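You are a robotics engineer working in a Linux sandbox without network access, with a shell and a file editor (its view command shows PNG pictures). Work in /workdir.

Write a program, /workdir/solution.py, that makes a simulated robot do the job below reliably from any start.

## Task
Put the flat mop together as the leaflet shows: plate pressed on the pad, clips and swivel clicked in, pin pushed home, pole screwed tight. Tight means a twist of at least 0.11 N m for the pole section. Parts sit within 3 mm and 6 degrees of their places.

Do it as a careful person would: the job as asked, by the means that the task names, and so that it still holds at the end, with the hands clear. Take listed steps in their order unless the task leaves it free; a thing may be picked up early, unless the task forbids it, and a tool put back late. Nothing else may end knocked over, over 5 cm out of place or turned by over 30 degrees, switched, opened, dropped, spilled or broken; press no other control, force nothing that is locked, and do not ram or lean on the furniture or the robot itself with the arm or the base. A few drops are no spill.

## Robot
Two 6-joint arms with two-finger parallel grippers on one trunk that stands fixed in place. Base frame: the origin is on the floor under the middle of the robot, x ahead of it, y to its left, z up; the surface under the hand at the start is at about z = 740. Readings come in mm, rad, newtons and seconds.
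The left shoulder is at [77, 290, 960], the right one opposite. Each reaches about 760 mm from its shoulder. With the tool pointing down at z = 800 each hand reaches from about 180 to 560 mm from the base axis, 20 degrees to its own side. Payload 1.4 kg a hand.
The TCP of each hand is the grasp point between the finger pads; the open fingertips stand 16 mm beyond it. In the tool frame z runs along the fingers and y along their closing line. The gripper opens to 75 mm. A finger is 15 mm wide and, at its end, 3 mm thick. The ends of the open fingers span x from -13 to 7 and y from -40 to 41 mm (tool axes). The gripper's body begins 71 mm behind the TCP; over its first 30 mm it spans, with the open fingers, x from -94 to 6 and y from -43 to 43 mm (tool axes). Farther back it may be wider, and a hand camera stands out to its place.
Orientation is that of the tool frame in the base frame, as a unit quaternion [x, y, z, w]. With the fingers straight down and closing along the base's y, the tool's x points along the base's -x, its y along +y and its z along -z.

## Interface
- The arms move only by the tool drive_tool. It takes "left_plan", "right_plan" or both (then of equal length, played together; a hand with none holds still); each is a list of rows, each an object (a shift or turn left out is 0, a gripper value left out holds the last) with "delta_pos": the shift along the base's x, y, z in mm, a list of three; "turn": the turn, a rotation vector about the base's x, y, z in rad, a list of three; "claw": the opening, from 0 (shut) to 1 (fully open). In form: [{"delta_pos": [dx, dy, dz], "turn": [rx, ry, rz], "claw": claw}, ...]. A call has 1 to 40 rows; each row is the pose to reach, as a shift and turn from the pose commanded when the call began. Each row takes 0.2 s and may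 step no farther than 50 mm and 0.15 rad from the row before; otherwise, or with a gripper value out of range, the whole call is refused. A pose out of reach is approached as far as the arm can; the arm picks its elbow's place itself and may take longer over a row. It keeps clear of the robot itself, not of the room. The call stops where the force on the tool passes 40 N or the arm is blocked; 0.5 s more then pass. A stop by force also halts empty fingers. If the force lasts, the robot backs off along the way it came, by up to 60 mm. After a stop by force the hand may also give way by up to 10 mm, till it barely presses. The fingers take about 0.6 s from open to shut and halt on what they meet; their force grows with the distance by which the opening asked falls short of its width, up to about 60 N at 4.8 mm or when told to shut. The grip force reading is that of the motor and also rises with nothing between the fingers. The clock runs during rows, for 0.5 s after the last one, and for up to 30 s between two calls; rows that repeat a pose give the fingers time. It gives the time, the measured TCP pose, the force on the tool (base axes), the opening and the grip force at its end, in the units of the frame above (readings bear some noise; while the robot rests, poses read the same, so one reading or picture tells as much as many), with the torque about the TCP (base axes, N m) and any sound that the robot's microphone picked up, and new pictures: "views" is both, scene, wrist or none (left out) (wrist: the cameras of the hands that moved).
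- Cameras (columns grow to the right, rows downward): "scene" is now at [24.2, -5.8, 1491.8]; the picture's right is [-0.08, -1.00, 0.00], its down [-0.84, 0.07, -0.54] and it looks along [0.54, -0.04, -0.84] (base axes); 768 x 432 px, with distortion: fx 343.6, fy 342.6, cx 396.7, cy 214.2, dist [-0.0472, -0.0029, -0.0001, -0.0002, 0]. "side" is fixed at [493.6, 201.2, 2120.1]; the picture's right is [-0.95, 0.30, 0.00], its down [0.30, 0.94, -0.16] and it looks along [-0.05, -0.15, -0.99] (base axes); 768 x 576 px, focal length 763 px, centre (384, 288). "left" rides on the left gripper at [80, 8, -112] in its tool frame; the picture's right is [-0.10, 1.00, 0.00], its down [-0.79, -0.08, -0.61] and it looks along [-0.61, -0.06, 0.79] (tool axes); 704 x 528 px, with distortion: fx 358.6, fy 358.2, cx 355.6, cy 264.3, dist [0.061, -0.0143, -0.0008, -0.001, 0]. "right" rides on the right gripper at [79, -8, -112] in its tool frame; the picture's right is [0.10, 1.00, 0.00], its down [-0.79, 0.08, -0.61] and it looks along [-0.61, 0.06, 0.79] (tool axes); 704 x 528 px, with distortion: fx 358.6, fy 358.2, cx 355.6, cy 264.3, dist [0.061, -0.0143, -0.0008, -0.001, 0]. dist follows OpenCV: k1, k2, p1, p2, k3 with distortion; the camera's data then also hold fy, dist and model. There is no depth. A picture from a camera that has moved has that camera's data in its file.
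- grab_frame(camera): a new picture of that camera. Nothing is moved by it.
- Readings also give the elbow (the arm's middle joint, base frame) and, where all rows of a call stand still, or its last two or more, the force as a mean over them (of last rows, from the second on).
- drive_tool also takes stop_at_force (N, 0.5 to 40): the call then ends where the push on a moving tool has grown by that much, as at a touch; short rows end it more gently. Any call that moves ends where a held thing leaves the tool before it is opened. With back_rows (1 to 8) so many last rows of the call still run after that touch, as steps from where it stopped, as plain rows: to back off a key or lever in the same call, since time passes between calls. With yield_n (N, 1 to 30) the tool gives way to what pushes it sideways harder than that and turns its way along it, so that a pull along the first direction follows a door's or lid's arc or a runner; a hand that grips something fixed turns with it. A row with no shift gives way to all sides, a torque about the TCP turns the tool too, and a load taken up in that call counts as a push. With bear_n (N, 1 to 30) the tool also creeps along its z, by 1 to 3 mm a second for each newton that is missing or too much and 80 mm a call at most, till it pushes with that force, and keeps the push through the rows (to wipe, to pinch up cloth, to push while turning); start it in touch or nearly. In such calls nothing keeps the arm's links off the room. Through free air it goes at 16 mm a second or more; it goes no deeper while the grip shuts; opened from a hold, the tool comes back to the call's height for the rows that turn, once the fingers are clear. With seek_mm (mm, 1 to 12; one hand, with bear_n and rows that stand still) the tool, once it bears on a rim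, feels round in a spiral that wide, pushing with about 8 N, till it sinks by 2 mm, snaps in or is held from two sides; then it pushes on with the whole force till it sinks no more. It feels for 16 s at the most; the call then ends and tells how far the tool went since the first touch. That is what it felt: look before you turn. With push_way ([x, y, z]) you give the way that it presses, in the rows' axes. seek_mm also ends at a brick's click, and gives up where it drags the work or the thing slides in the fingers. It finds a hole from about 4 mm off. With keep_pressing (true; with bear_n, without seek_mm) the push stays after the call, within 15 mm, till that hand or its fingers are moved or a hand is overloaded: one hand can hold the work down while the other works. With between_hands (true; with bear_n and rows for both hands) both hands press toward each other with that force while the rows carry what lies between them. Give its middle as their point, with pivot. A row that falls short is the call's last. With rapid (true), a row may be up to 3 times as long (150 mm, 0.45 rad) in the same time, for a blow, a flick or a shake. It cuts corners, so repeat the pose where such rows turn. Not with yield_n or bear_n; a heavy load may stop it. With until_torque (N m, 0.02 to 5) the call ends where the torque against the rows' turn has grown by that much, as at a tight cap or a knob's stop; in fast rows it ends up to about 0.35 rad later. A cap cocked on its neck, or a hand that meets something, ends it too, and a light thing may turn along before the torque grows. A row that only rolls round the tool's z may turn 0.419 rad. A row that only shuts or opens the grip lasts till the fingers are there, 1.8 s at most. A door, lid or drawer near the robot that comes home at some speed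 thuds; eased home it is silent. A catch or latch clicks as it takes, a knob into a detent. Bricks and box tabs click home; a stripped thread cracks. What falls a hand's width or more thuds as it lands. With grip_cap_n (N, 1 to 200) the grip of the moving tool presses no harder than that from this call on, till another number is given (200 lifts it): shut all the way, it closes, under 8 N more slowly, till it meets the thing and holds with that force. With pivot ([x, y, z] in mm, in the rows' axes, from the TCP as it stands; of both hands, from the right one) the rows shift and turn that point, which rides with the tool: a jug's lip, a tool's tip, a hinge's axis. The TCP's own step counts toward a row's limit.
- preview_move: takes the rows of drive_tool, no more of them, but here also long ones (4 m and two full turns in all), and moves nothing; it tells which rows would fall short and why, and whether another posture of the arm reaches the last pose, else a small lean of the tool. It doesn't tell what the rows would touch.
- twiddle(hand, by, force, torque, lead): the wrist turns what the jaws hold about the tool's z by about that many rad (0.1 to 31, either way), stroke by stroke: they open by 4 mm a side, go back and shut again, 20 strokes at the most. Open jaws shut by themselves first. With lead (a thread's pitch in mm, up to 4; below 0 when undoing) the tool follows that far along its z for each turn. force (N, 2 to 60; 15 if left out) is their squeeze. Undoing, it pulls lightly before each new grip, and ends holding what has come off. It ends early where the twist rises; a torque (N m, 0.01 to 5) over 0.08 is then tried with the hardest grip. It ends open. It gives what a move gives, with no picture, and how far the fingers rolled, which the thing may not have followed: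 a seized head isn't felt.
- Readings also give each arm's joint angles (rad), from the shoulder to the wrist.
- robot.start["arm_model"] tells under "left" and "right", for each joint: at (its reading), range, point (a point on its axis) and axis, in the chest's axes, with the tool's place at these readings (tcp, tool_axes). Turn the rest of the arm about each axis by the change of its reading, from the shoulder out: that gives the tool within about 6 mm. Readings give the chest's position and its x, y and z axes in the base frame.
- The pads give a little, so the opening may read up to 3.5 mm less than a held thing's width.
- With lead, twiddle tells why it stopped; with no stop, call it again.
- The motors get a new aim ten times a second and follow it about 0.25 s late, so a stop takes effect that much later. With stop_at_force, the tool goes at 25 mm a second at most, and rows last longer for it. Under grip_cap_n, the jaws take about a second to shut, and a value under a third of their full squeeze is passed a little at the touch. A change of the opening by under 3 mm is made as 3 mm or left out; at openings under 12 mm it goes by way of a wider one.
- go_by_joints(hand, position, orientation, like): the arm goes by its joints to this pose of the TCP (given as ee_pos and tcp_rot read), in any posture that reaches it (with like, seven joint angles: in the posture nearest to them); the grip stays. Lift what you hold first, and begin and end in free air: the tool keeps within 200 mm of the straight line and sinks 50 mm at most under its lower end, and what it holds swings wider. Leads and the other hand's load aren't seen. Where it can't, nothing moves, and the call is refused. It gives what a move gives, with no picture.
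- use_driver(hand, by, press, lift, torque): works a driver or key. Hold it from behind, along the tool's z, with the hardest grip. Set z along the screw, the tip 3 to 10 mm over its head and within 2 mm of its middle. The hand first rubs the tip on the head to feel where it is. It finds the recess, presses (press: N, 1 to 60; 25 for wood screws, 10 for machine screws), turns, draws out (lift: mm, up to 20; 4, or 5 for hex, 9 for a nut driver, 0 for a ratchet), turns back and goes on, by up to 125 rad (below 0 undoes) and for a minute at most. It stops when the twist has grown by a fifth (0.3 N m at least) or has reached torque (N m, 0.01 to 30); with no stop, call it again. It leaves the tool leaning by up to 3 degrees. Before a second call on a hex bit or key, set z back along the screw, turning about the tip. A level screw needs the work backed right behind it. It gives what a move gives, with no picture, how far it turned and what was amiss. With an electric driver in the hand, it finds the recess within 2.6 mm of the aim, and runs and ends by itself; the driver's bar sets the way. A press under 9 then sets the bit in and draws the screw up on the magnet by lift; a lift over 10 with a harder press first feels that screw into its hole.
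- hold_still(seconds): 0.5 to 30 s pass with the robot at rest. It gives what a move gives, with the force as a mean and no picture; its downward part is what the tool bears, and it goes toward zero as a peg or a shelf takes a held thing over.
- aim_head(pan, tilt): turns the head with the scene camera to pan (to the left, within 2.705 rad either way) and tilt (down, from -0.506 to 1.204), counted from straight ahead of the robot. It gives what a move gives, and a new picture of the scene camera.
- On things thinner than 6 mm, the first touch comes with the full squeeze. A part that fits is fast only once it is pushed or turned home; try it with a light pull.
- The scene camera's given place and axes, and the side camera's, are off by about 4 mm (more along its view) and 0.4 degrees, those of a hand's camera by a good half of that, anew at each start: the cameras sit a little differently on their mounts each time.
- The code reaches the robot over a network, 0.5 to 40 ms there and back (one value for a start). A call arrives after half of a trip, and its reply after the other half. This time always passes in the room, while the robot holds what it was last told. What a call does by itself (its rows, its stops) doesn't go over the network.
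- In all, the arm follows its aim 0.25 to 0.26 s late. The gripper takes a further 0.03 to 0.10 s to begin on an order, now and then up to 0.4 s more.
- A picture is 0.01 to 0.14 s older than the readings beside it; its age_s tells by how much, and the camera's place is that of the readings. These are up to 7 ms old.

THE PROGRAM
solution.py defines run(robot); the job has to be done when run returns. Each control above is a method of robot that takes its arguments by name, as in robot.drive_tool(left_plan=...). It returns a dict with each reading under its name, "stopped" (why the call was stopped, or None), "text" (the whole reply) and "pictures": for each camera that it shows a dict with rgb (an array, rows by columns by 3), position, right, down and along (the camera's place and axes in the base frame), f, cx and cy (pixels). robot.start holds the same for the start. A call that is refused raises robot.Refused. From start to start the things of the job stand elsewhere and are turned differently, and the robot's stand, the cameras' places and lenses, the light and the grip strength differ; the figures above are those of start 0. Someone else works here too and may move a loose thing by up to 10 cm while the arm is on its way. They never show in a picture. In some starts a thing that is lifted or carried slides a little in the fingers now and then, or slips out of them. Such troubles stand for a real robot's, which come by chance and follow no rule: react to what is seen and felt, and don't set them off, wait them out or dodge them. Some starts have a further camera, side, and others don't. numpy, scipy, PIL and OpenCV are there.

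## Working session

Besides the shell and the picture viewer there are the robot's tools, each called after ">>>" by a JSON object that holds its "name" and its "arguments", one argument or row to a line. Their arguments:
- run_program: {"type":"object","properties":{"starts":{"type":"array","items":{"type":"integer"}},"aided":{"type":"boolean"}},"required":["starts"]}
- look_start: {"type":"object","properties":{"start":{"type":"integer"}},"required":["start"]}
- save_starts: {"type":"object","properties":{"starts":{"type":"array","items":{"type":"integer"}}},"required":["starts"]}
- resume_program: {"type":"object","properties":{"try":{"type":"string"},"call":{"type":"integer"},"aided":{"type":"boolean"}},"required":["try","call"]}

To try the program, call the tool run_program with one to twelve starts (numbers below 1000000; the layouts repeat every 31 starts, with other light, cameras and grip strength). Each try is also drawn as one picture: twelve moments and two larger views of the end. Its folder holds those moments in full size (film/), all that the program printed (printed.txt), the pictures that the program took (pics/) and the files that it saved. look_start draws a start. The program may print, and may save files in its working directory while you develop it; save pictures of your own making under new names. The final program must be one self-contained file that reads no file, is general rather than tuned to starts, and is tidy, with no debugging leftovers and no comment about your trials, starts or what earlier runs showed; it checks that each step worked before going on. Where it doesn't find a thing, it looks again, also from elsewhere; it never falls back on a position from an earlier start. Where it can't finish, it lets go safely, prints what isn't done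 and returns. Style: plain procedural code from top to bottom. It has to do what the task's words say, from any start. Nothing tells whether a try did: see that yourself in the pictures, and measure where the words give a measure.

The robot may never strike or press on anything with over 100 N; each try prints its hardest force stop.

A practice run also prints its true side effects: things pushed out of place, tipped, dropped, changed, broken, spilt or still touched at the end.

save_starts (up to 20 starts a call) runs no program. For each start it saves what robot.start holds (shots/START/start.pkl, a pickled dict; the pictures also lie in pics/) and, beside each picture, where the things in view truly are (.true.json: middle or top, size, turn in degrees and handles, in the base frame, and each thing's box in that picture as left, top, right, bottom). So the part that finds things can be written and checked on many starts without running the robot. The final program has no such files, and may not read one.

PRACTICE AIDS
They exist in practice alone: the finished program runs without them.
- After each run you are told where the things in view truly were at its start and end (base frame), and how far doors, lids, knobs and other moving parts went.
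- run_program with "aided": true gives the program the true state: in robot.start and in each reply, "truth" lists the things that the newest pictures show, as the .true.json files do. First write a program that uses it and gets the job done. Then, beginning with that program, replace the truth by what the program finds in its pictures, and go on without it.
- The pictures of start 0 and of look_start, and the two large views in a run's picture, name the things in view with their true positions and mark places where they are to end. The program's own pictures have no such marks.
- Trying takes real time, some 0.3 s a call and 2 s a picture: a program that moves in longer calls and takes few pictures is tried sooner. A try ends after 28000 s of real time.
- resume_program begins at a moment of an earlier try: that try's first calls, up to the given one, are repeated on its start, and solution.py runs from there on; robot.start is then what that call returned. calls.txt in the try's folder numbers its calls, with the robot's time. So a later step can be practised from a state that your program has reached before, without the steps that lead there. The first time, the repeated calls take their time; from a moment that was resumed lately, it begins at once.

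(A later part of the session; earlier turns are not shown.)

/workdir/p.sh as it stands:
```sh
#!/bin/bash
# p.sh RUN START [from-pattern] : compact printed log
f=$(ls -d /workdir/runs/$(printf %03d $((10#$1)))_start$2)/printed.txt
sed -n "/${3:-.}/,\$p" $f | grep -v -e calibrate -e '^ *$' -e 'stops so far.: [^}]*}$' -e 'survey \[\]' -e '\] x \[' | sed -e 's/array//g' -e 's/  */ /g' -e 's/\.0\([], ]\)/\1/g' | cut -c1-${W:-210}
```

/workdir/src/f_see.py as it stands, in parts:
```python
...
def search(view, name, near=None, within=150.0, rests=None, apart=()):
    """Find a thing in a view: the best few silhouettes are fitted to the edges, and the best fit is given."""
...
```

>>> {"name": "run_program", "arguments": {
  "starts": [0,2,3,4,5,6,8,9],
  "aided": true
}}

```text
start 0: the program ran to its end; ended at 1163 s after 626 calls; force stops 0; side effects: none; picture: runs/037_start0/film.png
truly, at the start (base frame, mm): mop pad middle [515.0, -30.0, 744.0], turned -90.0 degrees; mop plate middle [352.0, -10.0, 752.0], turned -82.0 degrees; pole socket middle [485.0, -92.0, 791.0], turned -106.0 degrees; hinge pin middle [327.0, -330.0, 748.0], turned 114.0 degrees; end clip middle [396.0, 226.0, 751.0], turned 52.0 degrees; end clip middle [539.0, 362.0, 751.0], turned 51.0 degrees; swivel fork middle [476.0, 206.0, 753.0], turned 11.0 degrees; pole section middle [508.0, -353.0, 885.0], turned -101.0 degrees; mop parts holder middle [516.0, -313.0, 758.0], turned -101.0 degrees
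truly, at the end (base frame, mm): mop pad middle [420.0, -24.0, 744.0], turned -125.0 degrees; mop plate middle [420.0, -23.0, 761.0], turned -125.0 degrees; pole socket middle [419.0, -23.0, 819.0], turned -127.0 degrees; hinge pin middle [412.0, -18.0, 791.0], turned -126.0 degrees; end clip middle [342.0, -134.0, 764.0], turned 55.0 degrees; end clip middle [498.0, 87.0, 764.0], turned 55.0 degrees; swivel fork middle [420.0, -23.0, 778.0], turned 55.0 degrees; pole section middle [419.0, -23.0, 968.0], turned -19.0 degrees
                                                                                                                                                                                                                                                                                                                                                                                                                                                                                                                                                                                                                                                                                                                                                                                                                                                                                                                                                                                                                                                                                                                                                                                                                                                                                                                                                                                                                                                                                                                                                                                                                                                                                                                                                                                                                                                                                                                                         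                                                                                                                                                                                                                                                                                                                                                                                                                                                                                                                                                                                                             
real time 1134 cpu 49 calls 627 pictures 173

start 2: the program ran to its end; ended at 1085 s after 576 calls; force stops 0; side effects: none; picture: runs/037_start2/film.png
truly, at the start (base frame, mm): mop pad middle [504.0, 46.0, 744.0], turned 103.0 degrees; mop plate middle [335.0, -13.0, 752.0], turned -89.0 degrees; pole socket middle [453.0, -73.0, 782.0], turned -118.0 degrees; hinge pin middle [349.0, -328.0, 748.0], turned 83.0 degrees; end clip middle [303.0, 447.0, 751.0], turned 69.0 degrees; end clip middle [559.0, 294.0, 751.0], turned 131.0 degrees; swivel fork middle [436.0, 327.0, 753.0], turned 167.0 degrees; pole section middle [449.0, -341.0, 885.0], turned -117.0 degrees; mop parts holder middle [467.0, -305.0, 758.0], turned -117.0 degrees
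truly, at the end (base frame, mm): mop pad middle [411.0, 14.0, 744.0], turned 69.0 degrees; mop plate middle [411.0, 12.0, 761.0], turned -111.0 degrees; pole socket middle [411.0, 12.0, 819.0], turned 67.0 degrees; hinge pin middle [403.0, 15.0, 791.0], turned -112.0 degrees; end clip middle [459.0, 138.0, 764.0], turned 69.0 degrees; end clip middle [363.0, -114.0, 764.0], turned 69.0 degrees; swivel fork middle [411.0, 12.0, 778.0], turned -111.0 degrees; pole section middle [411.0, 12.0, 968.0], turned -34.0 degrees
                                                                                                                                                                                                                                                                                                                                                                                                                                                                                                                                                                                                                                                                                                                                                                                                                                                                                                                                                                                                                                                                                                                                                                                                                                                                                                                                                                                                                                                                                                                                                                                                                                                                                                                                                                                                                                                                                                                                                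                                                                                                                                                                                                                                                                                                                                                                                                                                                                                                                                                                                                      
real time 1062 cpu 44 calls 577 pictures 159

start 3: the program ran to its end; ended at 1073 s after 518 calls; force stops 0; side effects: none; picture: runs/037_start3/film.png
truly, at the start (base frame, mm): mop pad middle [422.0, -52.0, 744.0], turned -99.0 degrees; mop plate middle [242.0, -43.0, 752.0], turned -97.0 degrees; pole socket middle [438.0, -520.0, 782.0], turned -65.0 degrees; hinge pin middle [524.0, -323.0, 748.0], turned -38.0 degrees; end clip middle [265.0, 194.0, 751.0], turned 87.0 degrees; end clip middle [335.0, 376.0, 751.0], turned -89.0 degrees; swivel fork middle [455.0, 202.0, 753.0], turned 126.0 degrees; pole section middle [341.0, -396.0, 885.0], turned -124.0 degrees; mop parts holder middle [363.0, -363.0, 758.0], turned -124.0 degrees; mop leaflet middle [656.0, -17.0, 873.0], turned -89.0 degrees
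truly, at the end (base frame, mm): mop pad middle [418.0, -25.0, 744.0], turned -99.0 degrees; mop plate middle [418.0, -26.0, 761.0], turned -99.0 degrees; pole socket middle [417.0, -26.0, 819.0], turned -99.0 degrees; hinge pin middle [399.0, -24.0, 792.0], turned -97.0 degrees; end clip middle [396.0, -160.0, 764.0], turned 80.0 degrees; end clip middle [440.0, 107.0, 764.0], turned -99.0 degrees; swivel fork middle [418.0, -26.0, 778.0], turned -99.0 degrees; pole section middle [341.0, -396.0, 885.0], turned -124.0 degrees
                                                                                                                                                                                                                                                                                                                                                                                                                                                                                                                                                                                                                                                                                                                                                                                                                                                                                                                                                                                                                                                                                                                                                                                                                                                                                                                                                                                                                                                                                                                                                                                                                                                                                                                                                                                                                                                                                                                                        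                                                                                                                                                                                                                                                                                                                                                                                                                                                                                                                                                                                                               
real time 894 cpu 67 calls 519 pictures 172

start 4: the program ran to its end; ended at 564 s after 293 calls; force stops 0; side effects: none; picture: runs/037_start4/film.png
truly, at the start (base frame, mm): mop pad middle [432.0, 26.0, 744.0], turned 93.0 degrees; mop plate middle [265.0, 102.0, 752.0], turned -92.0 degrees; pole socket middle [292.0, -196.0, 782.0], turned 131.0 degrees; hinge pin middle [219.0, -156.0, 748.0], turned 55.0 degrees; end clip middle [315.0, 411.0, 751.0], turned 17.0 degrees; end clip middle [257.0, 358.0, 751.0], turned 179.0 degrees; swivel fork middle [467.0, 267.0, 753.0], turned 76.0 degrees; pole section middle [442.0, -287.0, 885.0], turned -83.0 degrees; mop parts holder middle [437.0, -247.0, 758.0], turned -83.0 degrees; mop leaflet middle [692.0, 16.0, 873.0], turned -89.0 degrees
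truly, at the end (base frame, mm): mop pad middle [400.0, 41.0, 744.0], turned 70.0 degrees; mop plate middle [400.0, 41.0, 761.0], turned -110.0 degrees; pole socket middle [292.0, -196.0, 782.0], turned 131.0 degrees; hinge pin middle [219.0, -156.0, 748.0], turned 55.0 degrees; end clip middle [445.0, 168.0, 764.0], turned -109.0 degrees; end clip middle [302.0, 286.0, 751.0], turned 59.0 degrees; swivel fork middle [467.0, 267.0, 753.0], turned 76.0 degrees; pole section middle [442.0, -287.0, 885.0], turned -83.0 degrees
                                                                                                                                                                                                                                                                                                                                                                                                                                                                                                                                                                                                                                                                                                                                                                                                                                                                                                                                                                                                                                                                                                                                                                                                                                                                                                                                                                                                                                                                                                                                                                                                                                                                                                                                                                                                                                                                                                                                           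                                                                                                                                                                                                                                                                                                                                                                                                                                                                                                                                                                                                            
real time 469 cpu 72 calls 294 pictures 106

start 5: the program ran to its end; ended at 692 s after 410 calls; force stops 0; side effects: none; picture: runs/037_start5/film.png
truly, at the start (base frame, mm): mop pad middle [503.0, 24.0, 744.0], turned -89.0 degrees; mop plate middle [364.0, 4.0, 752.0], turned -89.0 degrees; pole socket middle [501.0, 37.0, 791.0], turned -31.0 degrees; hinge pin middle [633.0, -11.0, 748.0], turned -35.0 degrees; end clip middle [573.0, 246.0, 751.0], turned -54.0 degrees; end clip middle [479.0, 292.0, 751.0], turned 91.0 degrees; swivel fork middle [363.0, 303.0, 753.0], turned -179.0 degrees; pole section middle [510.0, -315.0, 885.0], turned -75.0 degrees; mop parts holder middle [500.0, -276.0, 758.0], turned -75.0 degrees
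truly, at the end (base frame, mm): mop pad middle [441.0, -422.0, 744.0], turned -78.0 degrees; mop plate middle [441.0, -423.0, 761.0], turned -78.0 degrees; pole socket middle [441.0, -425.0, 820.0], turned -78.0 degrees; hinge pin middle [418.0, -429.0, 789.0], turned -77.0 degrees; end clip middle [412.0, -291.0, 764.0], turned -78.0 degrees; end clip middle [470.0, -555.0, 764.0], turned 102.0 degrees; swivel fork middle [441.0, -423.0, 778.0], turned 102.0 degrees; pole section middle [545.0, -320.0, 885.0], turned -70.0 degrees
                                                                                                                                                                                                                                                                                                                                                                                                                                                                                                                                                                                                                                                                                                                                                                                                                                                                                                                                                                                                                                                                                                                                                                                                                                                                                                                                                                                                                                                                                                                                                                                                                                                                                                                                                                                                                                                                                                                                  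                                                                                                                                                                                                                                                                                                                                                                                                                                                                                                                                                                                                                     
real time 665 cpu 40 calls 411 pictures 151

start 6: the program ran to its end; ended at 318 s after 181 calls; force stops 0; side effects: fm clip1 is still touched; picture: runs/037_start6/film.png
truly, at the start (base frame, mm): mop pad middle [510.0, -115.0, 744.0], turned -98.0 degrees; mop plate middle [314.0, -120.0, 752.0], turned -84.0 degrees; pole socket middle [464.0, -161.0, 791.0], turned 156.0 degrees; hinge pin middle [295.0, -503.0, 748.0], turned -147.0 degrees; end clip middle [343.0, 146.0, 751.0], turned 43.0 degrees; end clip middle [326.0, 300.0, 751.0], turned 62.0 degrees; swivel fork middle [486.0, 183.0, 753.0], turned -86.0 degrees; pole section middle [475.0, -440.0, 885.0], turned -53.0 degrees; mop parts holder middle [451.0, -408.0, 758.0], turned -53.0 degrees
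truly, at the end (base frame, mm): mop pad middle [343.0, -63.0, 744.0], turned -112.0 degrees; mop plate middle [342.0, -62.0, 761.0], turned -112.0 degrees; pole socket middle [359.0, -433.0, 782.0], turned 93.0 degrees; hinge pin middle [295.0, -503.0, 748.0], turned -147.0 degrees; end clip middle [392.0, 63.0, 764.0], turned 68.0 degrees; end clip middle [165.0, -374.0, 767.0], turned 107.0 degrees; swivel fork middle [486.0, 183.0, 753.0], turned -86.0 degrees; pole section middle [475.0, -440.0, 885.0], turned -53.0 degrees; mop parts holder middle [451.0, -408.0, 758.0], turned -53.0 degrees
                                                                                                                                                                                                                                                                                                                                                                                                                                                                                                                                                                                                                                                                                                                                                                                                                                                                                                                                                                                                                                                                                                                                                                                                                                                                                                                                                                                                                                                                                                                                                                                                                                                                                                                                                                                                                                                                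                                                                                                                                                                                                                                                                                                                                                                                                                                                                                                                                                                                                                                                                                        
real time 267 cpu 12 calls 182 pictures 60

start 8: the program ran to its end; ended at 2087 s after 1375 calls; force stops 1, the hardest at 40 N; side effects: none; picture: runs/037_start8/film.png
truly, at the start (base frame, mm): mop pad middle [646.0, -30.0, 744.0], turned 104.0 degrees; mop plate middle [443.0, -7.0, 752.0], turned -77.0 degrees; pole socket middle [393.0, -232.0, 782.0], turned 35.0 degrees; hinge pin middle [484.0, -367.0, 748.0], turned -114.0 degrees; end clip middle [444.0, 261.0, 751.0], turned -10.0 degrees; end clip middle [408.0, 342.0, 751.0], turned 11.0 degrees; swivel fork middle [594.0, 200.0, 753.0], turned 61.0 degrees; pole section middle [609.0, -401.0, 885.0], turned -94.0 degrees; mop parts holder middle [612.0, -361.0, 758.0], turned -94.0 degrees
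truly, at the end (base frame, mm): mop pad middle [498.0, -304.0, 744.0], turned 86.0 degrees; mop plate middle [498.0, -305.0, 761.0], turned -95.0 degrees; pole socket middle [498.0, -305.0, 819.0], turned -95.0 degrees; hinge pin middle [463.0, -303.0, 782.0], turned -96.0 degrees; end clip middle [487.0, -440.0, 764.0], turned -95.0 degrees; end clip middle [509.0, -171.0, 764.0], turned 85.0 degrees; swivel fork middle [498.0, -305.0, 778.0], turned -94.0 degrees; pole section middle [609.0, -401.0, 885.0], turned -94.0 degrees
                                                                                                                                                                                                                                                                                                                                                                                                                                                                                                                                                                                                                                                                                                                                                                                                                                                                                                                                                                                                                                                                                                                                                                                                                                                                                                                                                                                                                                                                                                                                                                                                                                                                                                                                                                                                                                                                                                                                    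                                                                                                                                                                                                                                                                                                                                                                                                                                                                                                                                                                                                                
real time 2213 cpu 112 calls 1376 pictures 504

start 9: the program ran to its end; ended at 1021 s after 504 calls; force stops 0; side effects: none; picture: runs/037_start9/film.png
truly, at the start (base frame, mm): mop pad middle [522.0, 16.0, 744.0], turned 106.0 degrees; mop plate middle [304.0, 90.0, 752.0], turned -86.0 degrees; pole socket middle [432.0, -22.0, 782.0], turned -44.0 degrees; hinge pin middle [292.0, -197.0, 748.0], turned -81.0 degrees; end clip middle [430.0, 413.0, 751.0], turned 158.0 degrees; end clip middle [326.0, 311.0, 751.0], turned -71.0 degrees; swivel fork middle [575.0, 314.0, 753.0], turned -90.0 degrees; pole section middle [530.0, -352.0, 885.0], turned -93.0 degrees; mop parts holder middle [532.0, -312.0, 758.0], turned -93.0 degrees
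truly, at the end (base frame, mm): mop pad middle [354.0, 59.0, 744.0], turned 70.0 degrees; mop plate middle [353.0, 59.0, 761.0], turned -110.0 degrees; pole socket middle [353.0, 58.0, 819.0], turned -110.0 degrees; hinge pin middle [347.0, -244.0, 748.0], turned -142.0 degrees; end clip middle [306.0, -68.0, 764.0], turned 70.0 degrees; end clip middle [400.0, 185.0, 764.0], turned -111.0 degrees; swivel fork middle [353.0, 59.0, 778.0], turned -110.0 degrees; pole section middle [530.0, -352.0, 885.0], turned -93.0 degrees
                                                                                                                                                                                                                                                                                                                                                                                                                                                                                                                                                                                                                                                                                                                                                                                                                                                                                                                                                                                                                                                                                                                                                                                                                                                                                                                                                                                                                                                                                                                                                                                                                                                                                                                                                                                                                                                                                                                                         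                                                                                                                                                                                                                                                                                                                                                                                                                                                                                                                                                                                                              
real time 859 cpu 42 calls 505 pictures 167
```

```bash
cd /workdir; for s in 0 2 3 4 5 6 8 9; do echo "== $s"; ./p.sh 37 $s | grep -a -e TROUBLE -e 'Not done' -e 'could not' -e Error -e Watchdog | cut -c1-150 | head -14; done
```

```text
== 0
[367 t=652] TROUBLE the pin isn't home
[594 t=1085] TROUBLE no straight way for the right arm
== 2
[201 t=388] TROUBLE stopped in row 9 (right hand): the held thing left the tool; the commanded pose is now the measured one
== 3
[340 t=598] TROUBLE the pin isn't home
[366 t=668] TROUBLE the pin isn't home
[393 t=741] TROUBLE the pin isn't home
[420 t=814] TROUBLE the pin isn't home
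[447 t=888] TROUBLE the pin isn't home
[474 t=959] TROUBLE the pin isn't home
[499 t=1020] TROUBLE the pin isn't home
[514 t=1064] TROUBLE the mop isn't where it was seen
Not done: pin pushed home, pole stood in the socket, pole screwed tight
== 4
[144 t=229] TROUBLE stopped in row 8 (left hand): the held thing left the tool; the commanded pose is now the measured one
[158 t=254] TROUBLE the clip can't be taken as it lies
[234 t=410] TROUBLE the clip doesn't click
[253 t=447] TROUBLE the clip can't be taken as it lies
[262 t=476] TROUBLE the clip can't be taken as it lies
[271 t=499] TROUBLE the clip can't be taken as it lies
[280 t=523] TROUBLE the clip can't be taken as it lies
[289 t=548] TROUBLE the clip can't be taken as it lies
Not done: second clip clicked in, fork clicked in, socket set in the fork, pin started, pin pushed home, pole stood in the socket, pole screwed tight
== 5
[336 t=536] TROUBLE the pin or the mop isn't where it should be
[343 t=553] TROUBLE the right arm didn't get to its place
[346 t=558] TROUBLE the right arm didn't get to its place
[362 t=588] TROUBLE the mop isn't where it was seen
[373 t=612] TROUBLE the mop isn't where it was seen
[384 t=638] TROUBLE the mop isn't where it was seen
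[395 t=661] TROUBLE the mop isn't where it was seen
[406 t=683] TROUBLE the mop isn't where it was seen
Not done: pin started, pin pushed home, pole stood in the socket, pole screwed tight
== 6
[162 t=295] TROUBLE the clip doesn't click
[165 t=299] TROUBLE row 2 (row 2: the arm would meet the robot's body; short by 18 mm and 0.052 rad)
[168 t=304] TROUBLE the right arm didn't get to its place
[171 t=309] TROUBLE row 5 (row 5: the arm would meet the robot's body; short by 16 mm and 0 rad)
[173 t=311] TROUBLE row 1 (row 1: the arm would meet the robot's body; short by 9 mm and 0 rad)
[175 t=312] TROUBLE row 1 (row 1: the arm would meet the robot's body; short by 10 mm and 0 rad)
[177 t=314] TROUBLE row 1 (row 1: the arm would meet the robot's body; short by 9 mm and 0 rad)
[179 t=316] TROUBLE row 1 (row 1: the arm would meet the robot's body; short by 9 mm and 0 rad)
The hands could not be taken clear: row 1 (row 1: the arm would meet the robot's body; short by 9 mm and 0 rad)
Not done: second clip clicked in, fork clicked in, socket set in the fork, pin started, pin pushed home, pole stood in the socket, pole screwed tight
== 8
[155 t=284] TROUBLE the clip doesn't click
[425 t=737] TROUBLE the socket doesn't go into its place
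[666 t=1016] TROUBLE the socket doesn't go into its place
[807 t=1236] TROUBLE the socket doesn't go into its place
[814 t=1252] TROUBLE stopped in row 15 (right hand): the held thing left the tool; the commanded pose is now the measured one
[1025 t=1544] TROUBLE the socket doesn't go into its place
[1296 t=1911] TROUBLE the pin or the mop isn't where it should be
[1304 t=1930] TROUBLE stopped in row 1 (right hand): the force on the tool passed its limit at 40 N (the readings are from after the stop); the comman
[1316 t=1954] TROUBLE the mop isn't where it was seen
[1327 t=1977] TROUBLE the mop isn't where it was seen
[1338 t=2002] TROUBLE the mop isn't where it was seen
[1349 t=2030] TROUBLE the mop isn't where it was seen
[1360 t=2053] TROUBLE the mop isn't where it was seen
[1371 t=2076] TROUBLE the mop isn't where it was seen
== 9
[252 t=476] TROUBLE row 6 (row 6: the arm would meet the robot's body; short by 18 mm and 0 rad)
[285 t=549] TROUBLE row 19 (row 19: the arm would meet the robot's body; short by 20 mm and 0 rad)
[300 t=583] TROUBLE the socket isn't in its place
[360 t=701] TROUBLE row 18 (row 18: the arm would meet the robot's body; short by 16 mm and 0 rad)
[393 t=774] TROUBLE row 19 (row 19: the arm would meet the robot's body; short by 24 mm and 0 rad)
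[426 t=846] TROUBLE row 19 (row 19: the arm would meet the robot's body; short by 20 mm and 0 rad)
[460 t=920] TROUBLE row 18 (row 18: the arm would meet the robot's body; short by 25 mm and 0 rad)
[494 t=999] TROUBLE row 19 (row 19: the arm would meet the robot's body; short by 22 mm and 0 rad)
Not done: pin started, pin pushed home, pole stood in the socket, pole screwed tight
```

```bash
cd /workdir && for s in 0 2 3 4 5 6 8 9; do echo "== $s"; ./p.sh 37 $s | grep -a -e '] landing' -e '] lifted' -e '] pad ' | tail -4 | cut -c1-200; done
```

```text
== 0
[60 t=110] landing 9 0.92 [ 0.49 0.09 -0.07 -0.06 -0.01 0.06] [ 0.2 -0.34 10.7 0.05 -0.12 0.01] <pad [515, -30, 744] -90 0> <plate [514, -30, 772] -90 0>
[68 t=122] landing 4.5 0.92 [ 0.98 0.27 -0.18 -0.02 0.01 0.1 ] [ 1.05 0.37 5.72 0.06 -0.02 0.09] <pad [515, -30, 744] -90 0> <plate [515, -30, 767] -90 0>
[76 t=134] landing 4.5 0.91 [ 1.41 0.23 -0.21 0.02 0.02 0.1 ] [ 0.75 -0.04 5.67 0.19 -0.11 0.17] <pad [515, -30, 744] -90 0> <plate [514, -30, 767] -90 0>
[91 t=154] lifted 138 [-0.06 0.12 0.16 0.17] <pad [512, -30, 776] -90 1> <plate [512, -30, 793] -90 1>
== 2
[57 t=129] pad 2 0.91 0.91 260 [ 3.56 -3.56 34.49 -0.71 -0.28 -0.78] <pad [504, 46, 744] 103 0> <plate [506, 43, 796] -78 0>
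[61 t=132] landing 9 0.97 [ 0.66 0.4 -0.14 0.04 0.06 -0.08] [ 0.29 -0.75 10.63 -0.14 -0.04 -0.07] <pad [504, 46, 744] 103 0> <plate [503, 46, 773] -77 0>
[67 t=140] landing 4.5 0.96 [ 0.36 0.23 -0.27 0.01 0.08 -0.05] [ 0.1 -0.57 5.08 -0.12 -0.24 0.2 ] <pad [504, 46, 744] 103 0> <plate [504, 46, 768] -77 0>
[82 t=160] lifted 114 [0.14 0.14 0.15 0.16] <pad [500, 47, 774] 102 1> <plate [501, 46, 790] -77 1>
== 3
[42 t=87] pad 2 0.86 0.9 244 [-4.2 1.62 35.39 0.57 -0.04 0.61] <pad [422, -52, 744] -99 0> <plate [418, -52, 794] -99 1>
[46 t=90] landing 9 0.89 [ 0.75 0.45 0.06 0.09 -0.06 0.06] [ 1.02 1.06 11.45 0.07 0.14 -0.21] <pad [422, -52, 744] -99 0> <plate [423, -53, 770] -100 0>
[54 t=102] landing 4.5 0.88 [ 1.41 0.07 -0.1 -0.1 0.06 0.22] [ 0.76 0.41 4.09 0.31 -0.08 0.44] <pad [422, -52, 744] -99 0> <plate [422, -54, 763] -99 0>
[69 t=118] lifted 151 [0.14 0.15 0.16 0.17] <pad [421, -52, 775] -100 0> <plate [421, -53, 791] -100 0>
== 4
[73 t=120] landing 9 0.95 [ 0.1 -0.34 -0.13 0. 0.02 -0.14] [ 0.68 -1.03 11.84 -0.25 -0.31 -0.21] <pad [432, 26, 744] 93 0> <plate [433, 25, 773] -87 0>
[77 t=124] landing 4.5 0.89 [-0.03 -0.37 -0.31 0.05 0.04 -0.2 ] [-0.33 -0.4 6.7 -0.17 -0.14 -0.23] <pad [432, 26, 744] 93 0> <plate [432, 26, 767] -87 0>
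[83 t=132] landing 4.5 0.9 [ 0.16 -0.15 -0.14 0.01 0.01 -0.17] [ 0.21 -0.03 5.63 -0.19 0.04 0.19] <pad [432, 26, 744] 93 0> <plate [433, 26, 767] -86 0>
[98 t=148] lifted 176 [0.15 0.16 0.17 0.18] <pad [432, 25, 778] 93 0> <plate [432, 25, 794] -86 0>
== 5
[60 t=118] pad 2 0.84 0.92 282 [ 0.71 0.63 33.34 -0.32 -0.8 -0.52] <pad [503, 24, 744] -89 0> <plate [503, 23, 796] -89 0>
[66 t=125] landing 9 0.85 [-0.62 0.06 -0.09 -0.03 0.01 0.02] [-0.23 -0.23 11.16 -0.15 -0.33 0.09] <pad [503, 24, 744] -89 0> <plate [503, 23, 774] -89 0>
[70 t=129] landing 4.5 0.84 [-0.86 0.45 -0.13 0.01 0.02 0.12] [-0.05 0.25 5.69 0.11 -0.01 0.1 ] <pad [503, 24, 744] -89 0> <plate [503, 23, 768] -89 1>
[85 t=146] lifted 135 [0.14 0.15 0.16 0.16] <pad [501, 25, 777] -89 1> <plate [501, 24, 794] -89 1>
== 6
[54 t=105] pad 2 0.89 0.97 283 [-0.01 -0.35 34.03 -0.1 -0.23 -0.05] <pad [510, -115, 744] -98 0> <plate [510, -115, 796] -98 0>
[58 t=108] landing 9 0.89 [ 0.89 0.06 -0.06 -0.02 -0.02 0.12] [ 1.3 -0.2 11.77 -0.16 -0.17 -0.03] <pad [510, -115, 744] -98 0> <plate [511, -115, 774] -98 0>
[64 t=116] landing 4.5 0.84 [ 1.95 -0.11 -0.08 -0.03 -0. 0.06] [ 0.76 0.2 4.12 0.11 0.01 -0.04] <pad [510, -115, 744] -98 0> <plate [509, -114, 766] -98 0>
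[79 t=132] lifted 173 [0.13 0.14 0.16 0.17] <pad [511, -115, 778] -98 0> <plate [509, -114, 795] -98 0>
== 8
[38 t=80] pad 2 0.88 0.57 129 [ 0.49 -0.86 35.33 0.21 -0.58 0.05] <pad [646, -30, 744] 104 0> <plate [646, -31, 796] -76 0>
[44 t=88] landing 9 0.89 [ 0.15 0.41 0.15 0.01 -0.03 0.18] [-0.2 0.26 10.18 0.24 -0.06 0.1 ] <pad [646, -30, 744] 104 0> <plate [645, -30, 771] -76 0>
[52 t=100] landing 4.5 0.81 [ 0.6 0.62 0.15 0.03 -0.04 0.27] [ 0.61 0.46 4.32 0.11 -0.12 0.2 ] <pad [646, -30, 744] 104 0> <plate [646, -31, 765] -76 0>
[67 t=116] lifted 104 [0.14 0.15 0.15 0.16] <pad [637, -32, 772] 104 2> <plate [638, -33, 789] -76 2>
== 9
[39 t=86] pad 2 0.89 0.86 238 [ 2.59 -1.14 36.24 -0.09 -0.3 -0.04] <pad [522, 16, 744] 106 0> <plate [524, 14, 798] -74 0>
[43 t=90] landing 9 0.89 [0.45 0.24 0.06 0.05 0.01 0.07] [ 0.27 -0.71 14.42 -0.24 -0.39 0.21] <pad [522, 16, 744] 106 0> <plate [521, 15, 776] -74 0>
[51 t=102] landing 4.5 0.89 [ 0.69 -0.47 -0.09 0.02 0.03 -0.11] [ 0.14 -0.2 6.1 -0.14 0.03 -0.06] <pad [522, 16, 744] 106 0> <plate [521, 16, 767] -74 0>
[66 t=122] lifted 122 [0.13 0.14 0.15 0.16] <pad [518, 17, 777] 107 1> <plate [518, 16, 794] -73 1>
```

```bash
cd /workdir && W=200 ./p.sh 37 3 'STEP pin started' | head -62 | cut -c1-200
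```

```text
[244 t=473] STEP pin started
[248 t=479] spot pin (0.88, 58, 0.81, ([-2.57, -3.29, -0.12, -0.01, -0.13, 3.39]))
[248 t=479] plan pin right final 16 tilts [25.34 35. ] [379.38 -13.46 791.5 ]
[250 t=484] spot pin (0.85, 42, 9, ([-0.52, -4.02, -1.8 , 0.12, -0.13, 3.48]))
[252 t=487] spot pin (0.78, 36, 9, ([ 0.12, 3.38, -1.56, 0.31, 0.25, 1.76]))
[253 t=490] at grasp [-1.26 1.47 0.25 0.3 0.28 -0.04]
[256 t=493] load pin 0.6 10 [ 0.06 0.49 -0.22 -0.43 -0.93 -0.46]
[256 t=493] route 852 15 100 4
[258 t=502] load pin 0.62 14 [ 0.15 -0.38 -1.45 0.26 -3.01 0.51]
[260 t=502] seat pin 0.69 0.75 [ 2.74 -51.9 1.39 4.12 0.16 -0.76] <plate [400, -22, 761] -110 0> <pin [346, -5, 794] -111 8>
[260 t=502] hold 12.145177677023089 True 0.30003829652037084 93.22438478076909 [18. 69. 56. 69. 54. 6.]
[272 t=520] seat pin 0.69 0.74 [ -0.95 -41.59 0.21 3.65 0.12 0.3 ] <plate [400, -22, 761] -110 0> <pin [355, -4, 792] -110 4>
[274 t=524] stroke 0 [-34.06 12.19 0.16]
[276 t=526] went on [-27.83 9.7 0.08]
[278 t=526] seat pin 0.69 0.75 [ 0.77 -29.98 -0.17 0.03 -0.26 0.39] <plate [400, -22, 761] -110 0> <pin [365, -9, 791] -110 1>
[278 t=526] insert pin 0 30 0.8 [-3.1 -1.2 1.4]
[282 t=528] seat pin 0.64 0.73 [ 0.87 -30.01 -0.91 1.75 -0.19 0.43] <plate [400, -22, 761] -110 0> <pin [365, -9, 791] -110 1>
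[282 t=528] press 4 [-2.3 1. -1.4] [-0.9 0.4 19.2]
[286 t=530] seat pin 0.67 0.72 [ 0.65 -29.73 -0.4 0.91 0.03 0.24] <plate [400, -22, 761] -110 0> <pin [366, -10, 792] -110 1>
[286 t=530] press 6 [-5.3 1.2 -1.1] [ 1.7 -0.1 22.5]
[290 t=532] seat pin 0.66 0.69 [ -0.12 -29.17 -0.16 0.91 0.21 -2.33] <plate [406, -26, 761] -108 0> <pin [372, -13, 792] -111 1>
[290 t=532] press 8 [-6.2 0.6 -2.7] [ 0.5 -1.4 25.8]
[294 t=534] seat pin 0.39 0.47 [ 0.03 -28.73 -0.27 0.55 -0.68 -1.56] <plate [409, -28, 761] -107 0> <pin [375, -16, 792] -109 1>
[294 t=534] press 10 [-8.6 2.3 -1.9] [ 5.2 -2.9 29.3]
[298 t=536] seat pin 0.36 0.47 [ 0.53 -27.62 -0.45 0.36 -0.97 -0.74] <plate [411, -28, 761] -106 0> <pin [377, -18, 792] -108 1>
[298 t=536] press 12 [-9.2 4.4 -2. ] [ 6.2 -2.7 29.7]
[302 t=538] seat pin 0.37 0.47 [ -0.64 -26.81 -0.66 0.74 -0.11 -3.52] <plate [419, -30, 761] -104 0> <pin [386, -20, 792] -108 1>
[302 t=538] press 14 [-8.7 4.2 -2.9] [ 7.1 -2.7 27.5]
[306 t=540] seat pin 0.45 0.39 [ 2.87 -12.3 -1.92 2.9 -0.48 -2.78] <plate [435, -33, 761] -98 0> <pin [402, -26, 792] -106 0>
[306 t=540] press 16 [-9.7 5. -5.2] [ 9.4 -3.9 25.9]
[310 t=542] seat pin 0.62 0.4 [ 0.35 -16.4 0.57 -2.34 -0.48 -1.03] <plate [435, -33, 761] -98 0> <pin [402, -27, 792] -103 3>
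[319 t=554] STEP pin pushed home
[321 t=557] leaning plate 0.28 87 [ 0.07 0.05 1. 757.6 ]
[325 t=565] in seat pin 2 0.91 94 [ 2.78 10.28 1.14 1.49 0.81 -5.73] <plate [434, -33, 761] -98 0> <pin [401, -27, 792] -103 3>
[330 t=578] at grasp [ 0.22 0.14 -0.14 0.03 0.04 0.09]
[331 t=582] cap 14 25.7 ['snap']
[332 t=584] cap 22 25.4 ['snap']
[333 t=585] cap 30 25.4 ['snap']
[334 t=586] cap 42 25.4 ['snap']
[340 t=598] in seat pin 2 0.88 93 [ 4.74 -1.1 3.27 5.99 1. -10.2 ] <plate [419, -28, 761] -100 0> <pin [387, -19, 793] -110 7>
[340 t=598] TROUBLE the pin isn't home
[345 t=610] look round {'leaflet': 0.92, 'holder': 0.58, 'pole': 0.64} set()
[345 t=610] STEP pin pushed home
[349 t=619] in seat pin 2 0.87 91 [ 4.78 -0.14 3.21 6.38 2.53 -10.07] <plate [419, -28, 761] -100 0> <pin [387, -19, 793] -110 7>
[355 t=638] at grasp [ 0.78 -0.55 0.91 0.01 0.03 -0.17]
[356 t=644] cap 14 72.1 ['snap']
[357 t=646] cap 22 71.8 ['snap']
[358 t=647] cap 30 71.3 ['snap']
[359 t=648] cap 42 70.2 ['snap']
[366 t=668] in seat pin 2 0.83 87 [ 3.99 1.13 4.11 8.39 5.03 -8.03] <plate [418, -28, 761] -99 0> <pin [388, -19, 794] -107 11>
[366 t=668] TROUBLE the pin isn't home
[371 t=678] look round {'leaflet': 0.92, 'holder': 0.59, 'pole': 0.63} set()
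[371 t=678] STEP pin pushed home
[375 t=688] in seat pin 2 0.79 84 [ 4.27 0.47 3.85 7.6 2.78 -8.62] <plate [418, -28, 761] -99 0> <pin [388, -19, 794] -107 11>
[382 t=712] at grasp [-0.12 -0.57 0.26 0.07 -0.03 -0.09]
[383 t=718] cap 14 71 ['snap']
[384 t=720] cap 22 70.2 ['snap']
[385 t=721] cap 30 69.9 ['snap']
[386 t=722] cap 42 65.9 ['snap']
[393 t=741] in seat pin 2 0.82 78 [ 3.42 1.24 3.16 5.91 5.88 -7.97] <plate [417, -27, 761] -99 0> <pin [390, -20, 793] -105 13>
[393 t=741] TROUBLE the pin isn't home
[398 t=752] look round {'leaflet': 0.92, 'holder': 0.58, 'pole': 0.63} set()
```

```bash
cd /workdir && W=170 ./p.sh 37 0 'STEP pin started' | grep -v -e stroke -e turn | head -48 | cut -c1-170
```

```text
[261 t=505] STEP pin started
[265 t=514] spot pin (0.87, 56, 0.6, ([ 4.42, 1.69, -1.35, 0.01, 0.04, -8.55]))
[265 t=514] plan pin right final 16 tilts [20.29 30. ] [379.48 -10.58 791.5 ]
[267 t=522] spot pin (0.85, 48, 9, ([-2.09, -2.37, 0.82, -0.08, 0.03, 2.72]))
[269 t=525] spot pin (0.96, 54, 9, ([ 0.49, 0.46, 2.45, 0.05, 0.48, -0.07]))
[270 t=528] at grasp [ 0.19 0.23 1.36 0.12 -0.25 -0.11]
[273 t=531] load pin 0.85 36 [-0.42 -0.05 -0.59 -0.05 0.42 0.11]
[273 t=531] route 852 15 100 2
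[275 t=538] load pin 0.91 38 [-0.14 0.04 0.69 -0.11 -1.08 0.17]
[277 t=538] seat pin 0.91 0.64 [ 0.78 -52.29 -0.33 -2.35 -0.08 -0.66] <plate [413, -26, 761] -111 0> <pin [356, -5, 790] -111 9>
[277 t=538] hold 13.917817405631181 True 0.29085415410554594 66.38760315071289 [ 20. 67. 59. 62. 42. -22.]
[289 t=555] seat pin 0.59 0.66 [ 0.56 -45.91 -0.52 2.56 -0.41 0.54] <plate [413, -26, 761] -111 0> <pin [363, -8, 788] -110 11>
[295 t=565] went on [-28.02 10.35 -0.96]
[297 t=565] seat pin 0.53 0.67 [ -0.3 -29.05 -0.04 0.07 0.02 0.13] <plate [413, -26, 761] -111 0> <pin [378, -13, 788] -110 9>
[297 t=565] insert pin 0 29.1 0.3 [-1.9 -0.6 0.4]
[301 t=567] seat pin 0.51 0.69 [ 0.02 -28.56 -0.43 0.87 0.06 -0.06] <plate [413, -26, 761] -111 0> <pin [378, -13, 788] -110 9>
[301 t=567] press 4 [-3.2 0.6 -0.7] [ 5.1 -0.8 17.5]
[305 t=569] seat pin 0.52 0.69 [ 0.14 -28.57 -0.44 1.27 -0.09 0.12] <plate [413, -26, 761] -111 0> <pin [378, -13, 788] -110 9>
[305 t=569] press 6 [-6.9 2.8 -0.2] [ 4.1 -1.1 20.9]
[309 t=571] seat pin 0.52 0.68 [ 0.21 -28.44 -0.4 1.56 -0.17 0.18] <plate [413, -26, 761] -111 0> <pin [378, -13, 788] -110 8>
[309 t=571] press 8 [-8.9 2.4 -1.2] [ 5.2 -2.1 23.2]
[313 t=573] seat pin 0.52 0.68 [ 0.18 -28.39 -0.56 1.78 -0.13 0.13] <plate [413, -26, 761] -111 0> <pin [378, -13, 788] -110 8>
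[313 t=573] press 10 [-9.6 4.1 -1.5] [ 5.9 -1.8 26.6]
[317 t=574] seat pin 0.53 0.68 [ 0.14 -27.81 -0.39 1.3 -0.21 0.01] <plate [413, -26, 761] -111 0> <pin [378, -13, 788] -110 8>
[317 t=574] press 12 [-11.5 5.4 -0.4] [ 7.1 -1.5 25.5]
[321 t=576] seat pin 0.51 0.69 [ 0.17 -23.38 -0.63 0.66 0.08 -0.43] <plate [413, -26, 761] -111 0> <pin [383, -15, 788] -111 8>
[321 t=576] press 14 [-11.3 5.2 -2.8] [ 7.5 -2.3 24.4]
[325 t=578] seat pin 0.52 0.7 [ 0.11 -22.16 -0.85 0.03 0.03 -0.71] <plate [414, -27, 761] -110 0> <pin [384, -16, 788] -111 8>
[325 t=578] press 16 [-13. 4.6 -3. ] [ 8.8 -2.3 23.6]
[329 t=579] seat pin 0.5 0.59 [ -0.63 -21.3 -0.41 -0.51 -0.26 -2.05] <plate [418, -29, 761] -109 0> <pin [389, -18, 788] -111 8>
[329 t=579] press 18 [-12.1 6.6 -2.7] [ 9.9 -3.5 22.4]
[333 t=581] seat pin 0.5 0.47 [ -0.29 -17. -1.23 1.28 -0.02 -1.22] <plate [425, -30, 761] -107 0> <pin [395, -20, 788] -110 8>
[333 t=581] press 20 [-12.6 7.1 -1.8] [ 9.8 -3.6 22.2]
[337 t=583] seat pin 0.56 0.69 [ -0.74 -21.72 -0.57 -0.05 0.24 -2.8 ] <plate [425, -30, 761] -107 0> <pin [395, -21, 788] -109 8>
[346 t=595] STEP pin pushed home
[350 t=603] in seat pin 2 0.92 97 [ 0.76 2.23 -2.85 -7.25 0.05 -2.11] <plate [425, -30, 761] -107 0> <pin [395, -21, 788] -109 8>
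[356 t=623] at grasp [-0.06 -0.31 1.08 -0.15 0.05 -0.09]
[357 t=629] cap 14 70.7 ['snap']
[358 t=631] cap 22 59.5 ['snap']
[359 t=632] cap 30 56.9 ['snap']
[360 t=633] cap 42 56.6 ['snap']
[367 t=652] in seat pin 2 0.78 62 [ 1.57 1.33 -0.14 1.28 5.09 -1.85] <plate [420, -29, 761] -105 0> <pin [402, -23, 791] -108 9>
[367 t=652] TROUBLE the pin isn't home
[372 t=661] look round {'leaflet': 0.9, 'holder': 0.56, 'pole': 0.61} set()
[372 t=661] STEP pin pushed home
[377 t=674] in seat pin 2 0.82 60 [ 2.21 -0.05 -0.75 1.23 -0.84 -1.66] <plate [420, -29, 761] -105 0> <pin [402, -23, 791] -108 9>
[383 t=695] at grasp [ 0.13 -0.25 -1.24 0.07 -0.08 0.17]
[384 t=701] cap 14 56.8 ['snap']
```

```bash
cd /workdir && cat > pin.py <<'EOF'
import re,glob,sys
for d in sorted(glob.glob('runs/0[234]*_start*')):
    if int(d[5:8])<int(sys.argv[1]): continue
    rows=[];last=None
    for l in open(d+'/printed.txt',errors='ignore'):
        m=re.search(r'\] seat pin ([\d.]+) [\d.]+ \[\s*(\S+)\s+(\S+)\s+(\S+).*<plate \[(.*?)\] (\S+) .*<pin \[(.*?)\] (\S+) (\S+)>',l)
        if m:
            import numpy as np
            p=np.array(eval(m[5]));q=np.array(eval(m[7])); last=(np.linalg.norm((p-q)[:2])-7.5,m[9],p,float(m[6]),float(m[8]))
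        m=re.search(r'\] press (\d+) \[(.*?)\] \[(.*?)\]',l)
        if m and last:
            a=np.array(m[2].split(),float);b=np.array(m[3].split(),float)
            rows.append(f"{m[1]}:{np.linalg.norm(a[:2]):.0f}N/{last[0]:.0f}(t{last[1]},m{np.linalg.norm(last[2]-p0):.0f})")
        m=re.search(r'\] insert pin',l)
        if m and last: p0=last[2]; rows.append(f'| in {last[0]:.0f}')
        m=re.search(r'\] hold (\S+) (\S+) (\S+) (\S+)',l)
        if m: rows.append(f'[hold {float(m[1]):.0f} a={float(m[4]):.0f}]')
        m=re.search(r'\] cap (\d+) (\S+)',l)
        if m and len(rows)<26: rows.append(f'c{m[1]}:{m[2]}')
    if rows: print(d[5:],' '.join(rows[:26]))
EOF
python3 pin.py 20
```

```text
021_start7 [hold 1 a=25]
023_start7 [hold 1 a=25]
024_start7 [hold 1 a=25]
026_start0 [hold 15 a=49]
026_start12 [hold 21 a=56] c10:58.4 c15:57.0 c20:53.2 c25:47.5 c32:47.3 c40:47.3
026_start13 [hold 18 a=61]
026_start7 [hold 18 a=65] c10:67.6 c15:66.7 c20:58.0 c25:56.8 c32:56.8 c40:56.8
035_start12 [hold 18 a=57] | in 30 4:3N/30(t0,m0) 6:6N/30(t0,m0) 8:7N/28(t0,m0) 10:9N/28(t0,m1) 12:10N/24(t0,m1) 14:11N/15(t0,m1) c14:58.0 c22:49.1 c30:47.2 c42:47.0
035_start13 [hold 15 a=46] | in 30 4:4N/30(t0,m0) 6:5N/29(t0,m0) 8:7N/28(t0,m0) 10:8N/24(t1,m0) 12:8N/17(t1,m0) c14:61.0 c22:51.5 c30:47.2 c42:47.0
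035_start7 [hold 14 a=67] | in 30 4:4N/30(t1,m0) 6:7N/30(t1,m0) 8:7N/29(t1,m0) 10:11N/29(t1,m0) 12:12N/28(t1,m0) 14:11N/22(t1,m0) 16:11N/16(t1,m9) c14:60.6 c22:56.8 c30:56.5 c42:47.3 c14:47.6 c22:47.6 c30:47.3 c42:47.3
036_start1 [hold 16 a=63] | in 30 4:5N/30(t0,m0) 6:6N/30(t0,m0) 8:9N/30(t1,m0) 10:9N/30(t1,m0) 12:12N/28(t1,m0) 14:13N/27(t1,m0) 16:14N/28(t1,m1) 18:12N/26(t1,m10) 20:14N/21(t2,m11) c14:66.4 c22:62.8 c30:55.6 c42:47.2
036_start11 [hold 15 a=66] | in 31 4:3N/29(t0,m0) 6:6N/29(t0,m0) 8:7N/26(t0,m0) 10:6N/18(t1,m0) 12:8N/11(t1,m0) c14:47.6 c22:47.6 c30:47.6 c42:47.2
037_start0 [hold 14 a=66] | in 30 4:3N/30(t9,m0) 6:7N/30(t9,m0) 8:9N/30(t8,m0) 10:10N/30(t8,m0) 12:13N/30(t8,m0) 14:12N/24(t8,m0) 16:14N/24(t8,m1) 18:14N/24(t8,m6) 20:14N/24(t8,m13) c14:70.7 c22:59.5 c30:56.9 c42:56.6 c14:56.8 c22:53.9 c30:47.5 c42:47.3
037_start2 [hold 16 a=57] | in 30 4:5N/29(t0,m0) 6:6N/28(t0,m0) 8:6N/27(t0,m0) 10:6N/20(t1,m0) 12:6N/10(t1,m0) c14:47.6 c22:47.4 c30:47.2 c42:47.2
037_start3 [hold 12 a=93] | in 30 4:3N/30(t1,m0) 6:5N/29(t1,m0) 8:6N/29(t1,m7) 10:9N/29(t1,m11) 12:10N/28(t1,m13) 14:10N/27(t1,m21) 16:11N/26(t0,m37) c14:25.7 c22:25.4 c30:25.4 c42:25.4 c14:72.1 c22:71.8 c30:71.3 c42:70.2 c14:71.0 c22:70.2 c30:69.9 c42:65.9 c14:66.2 c22:65.1 c30:64.5 c42:64.0 c14:64.0
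037_start5 [hold 14 a=74] | in 31 4:3N/30(t0,m0) 6:5N/30(t0,m0) 8:7N/30(t0,m0) 10:11N/30(t0,m0) 12:11N/29(t0,m0) 14:13N/28(t0,m0) 16:13N/24(t0,m0) 18:11N/18(t1,m12)
037_start8 [hold 14 a=89] | in 30 4:5N/30(t0,m1) 6:7N/30(t0,m1) 8:8N/30(t0,m1) 10:10N/28(t0,m1) 12:11N/28(t2,m2) 14:12N/25(t2,m10) 16:8N/25(t1,m35) | in 28
```

```bash
cd /workdir && grep -l -e bear_n -e keep_pressing runs/*/solution.py src*/*.py | head -20; grep -h -e bear_n -e keep_pressing runs/*/solution.py | sort | uniq -c | sort -rn | cut -c1-220 | head; ls *.md *.txt 2>/dev/null; sed -n 187,213p src/a_kin.py
```

```text
runs/007_start2/solution.py
src/e3.py
src_bak1/e3.py
src_bak2/e3.py
src_bak3/e3.py
      1         r = play(h, [S['cmd'][h]] * 10, bear_n=25, keep_pressing=True); report(h, 'bear'); print(r['text'])
      1         r = play(h, [S['cmd'][h]] * 10, bear_n=15); report(h, 'bear'); print(r['text'])
def joints_for(hand, T, margin=0.04):
    """The joint readings at which the tool truly has these poses, and whether the arm can take them."""
    c = calibration(hand)
    true, ok = nominal_joints(hand, inv(base_error(hand, c)) @ T)
    q = true - joint_error(true - joint_error(true, c), c)
    return q, ok & (q > Q_LOW + margin).all(-1) & (q < Q_HIGH - margin).all(-1) & (q[..., 2] > 0.45)


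def tip_slopes(hand, q):
    return (chain(hand, q[:, None] + 1e-4 * np.eye(6))[4][..., :3, 3] - chain(hand, q[:, None])[4][..., :3, 3]) / 1e-4


def softness(hand, q, way):
    """How many mm the tool gives along a way for each newton, for an array of joint readings."""
    return ((tip_slopes(hand, q) @ way) ** 2 / STIFFNESS).sum(1) / 1000


def bearable(hand, q, force):
    """The share of a force that the arm can bring in these postures before its command leads too far."""
    A, B = chain(hand, q)[4], chain(hand, q + tip_slopes(hand, q) @ force / STIFFNESS / 1000)[4]
    turn = np.arccos(np.clip((np.einsum("nij,nij->n", A[:, :3, :3], B[:, :3, :3]) - 1) / 2, -1, 1))
    return 1 / np.maximum(1, np.maximum(np.linalg.norm(A[:, :3, 3] - B[:, :3, 3], axis=1) / MOST_LEAD[0], turn / MOST_LEAD[1]))


def jacobian(hand, q):
    T = tool_at(hand, q)
    return np.array([twist(U, T) for U in tool_at(hand, q + 1e-5 * np.eye(6))]).T / 1e-5
```

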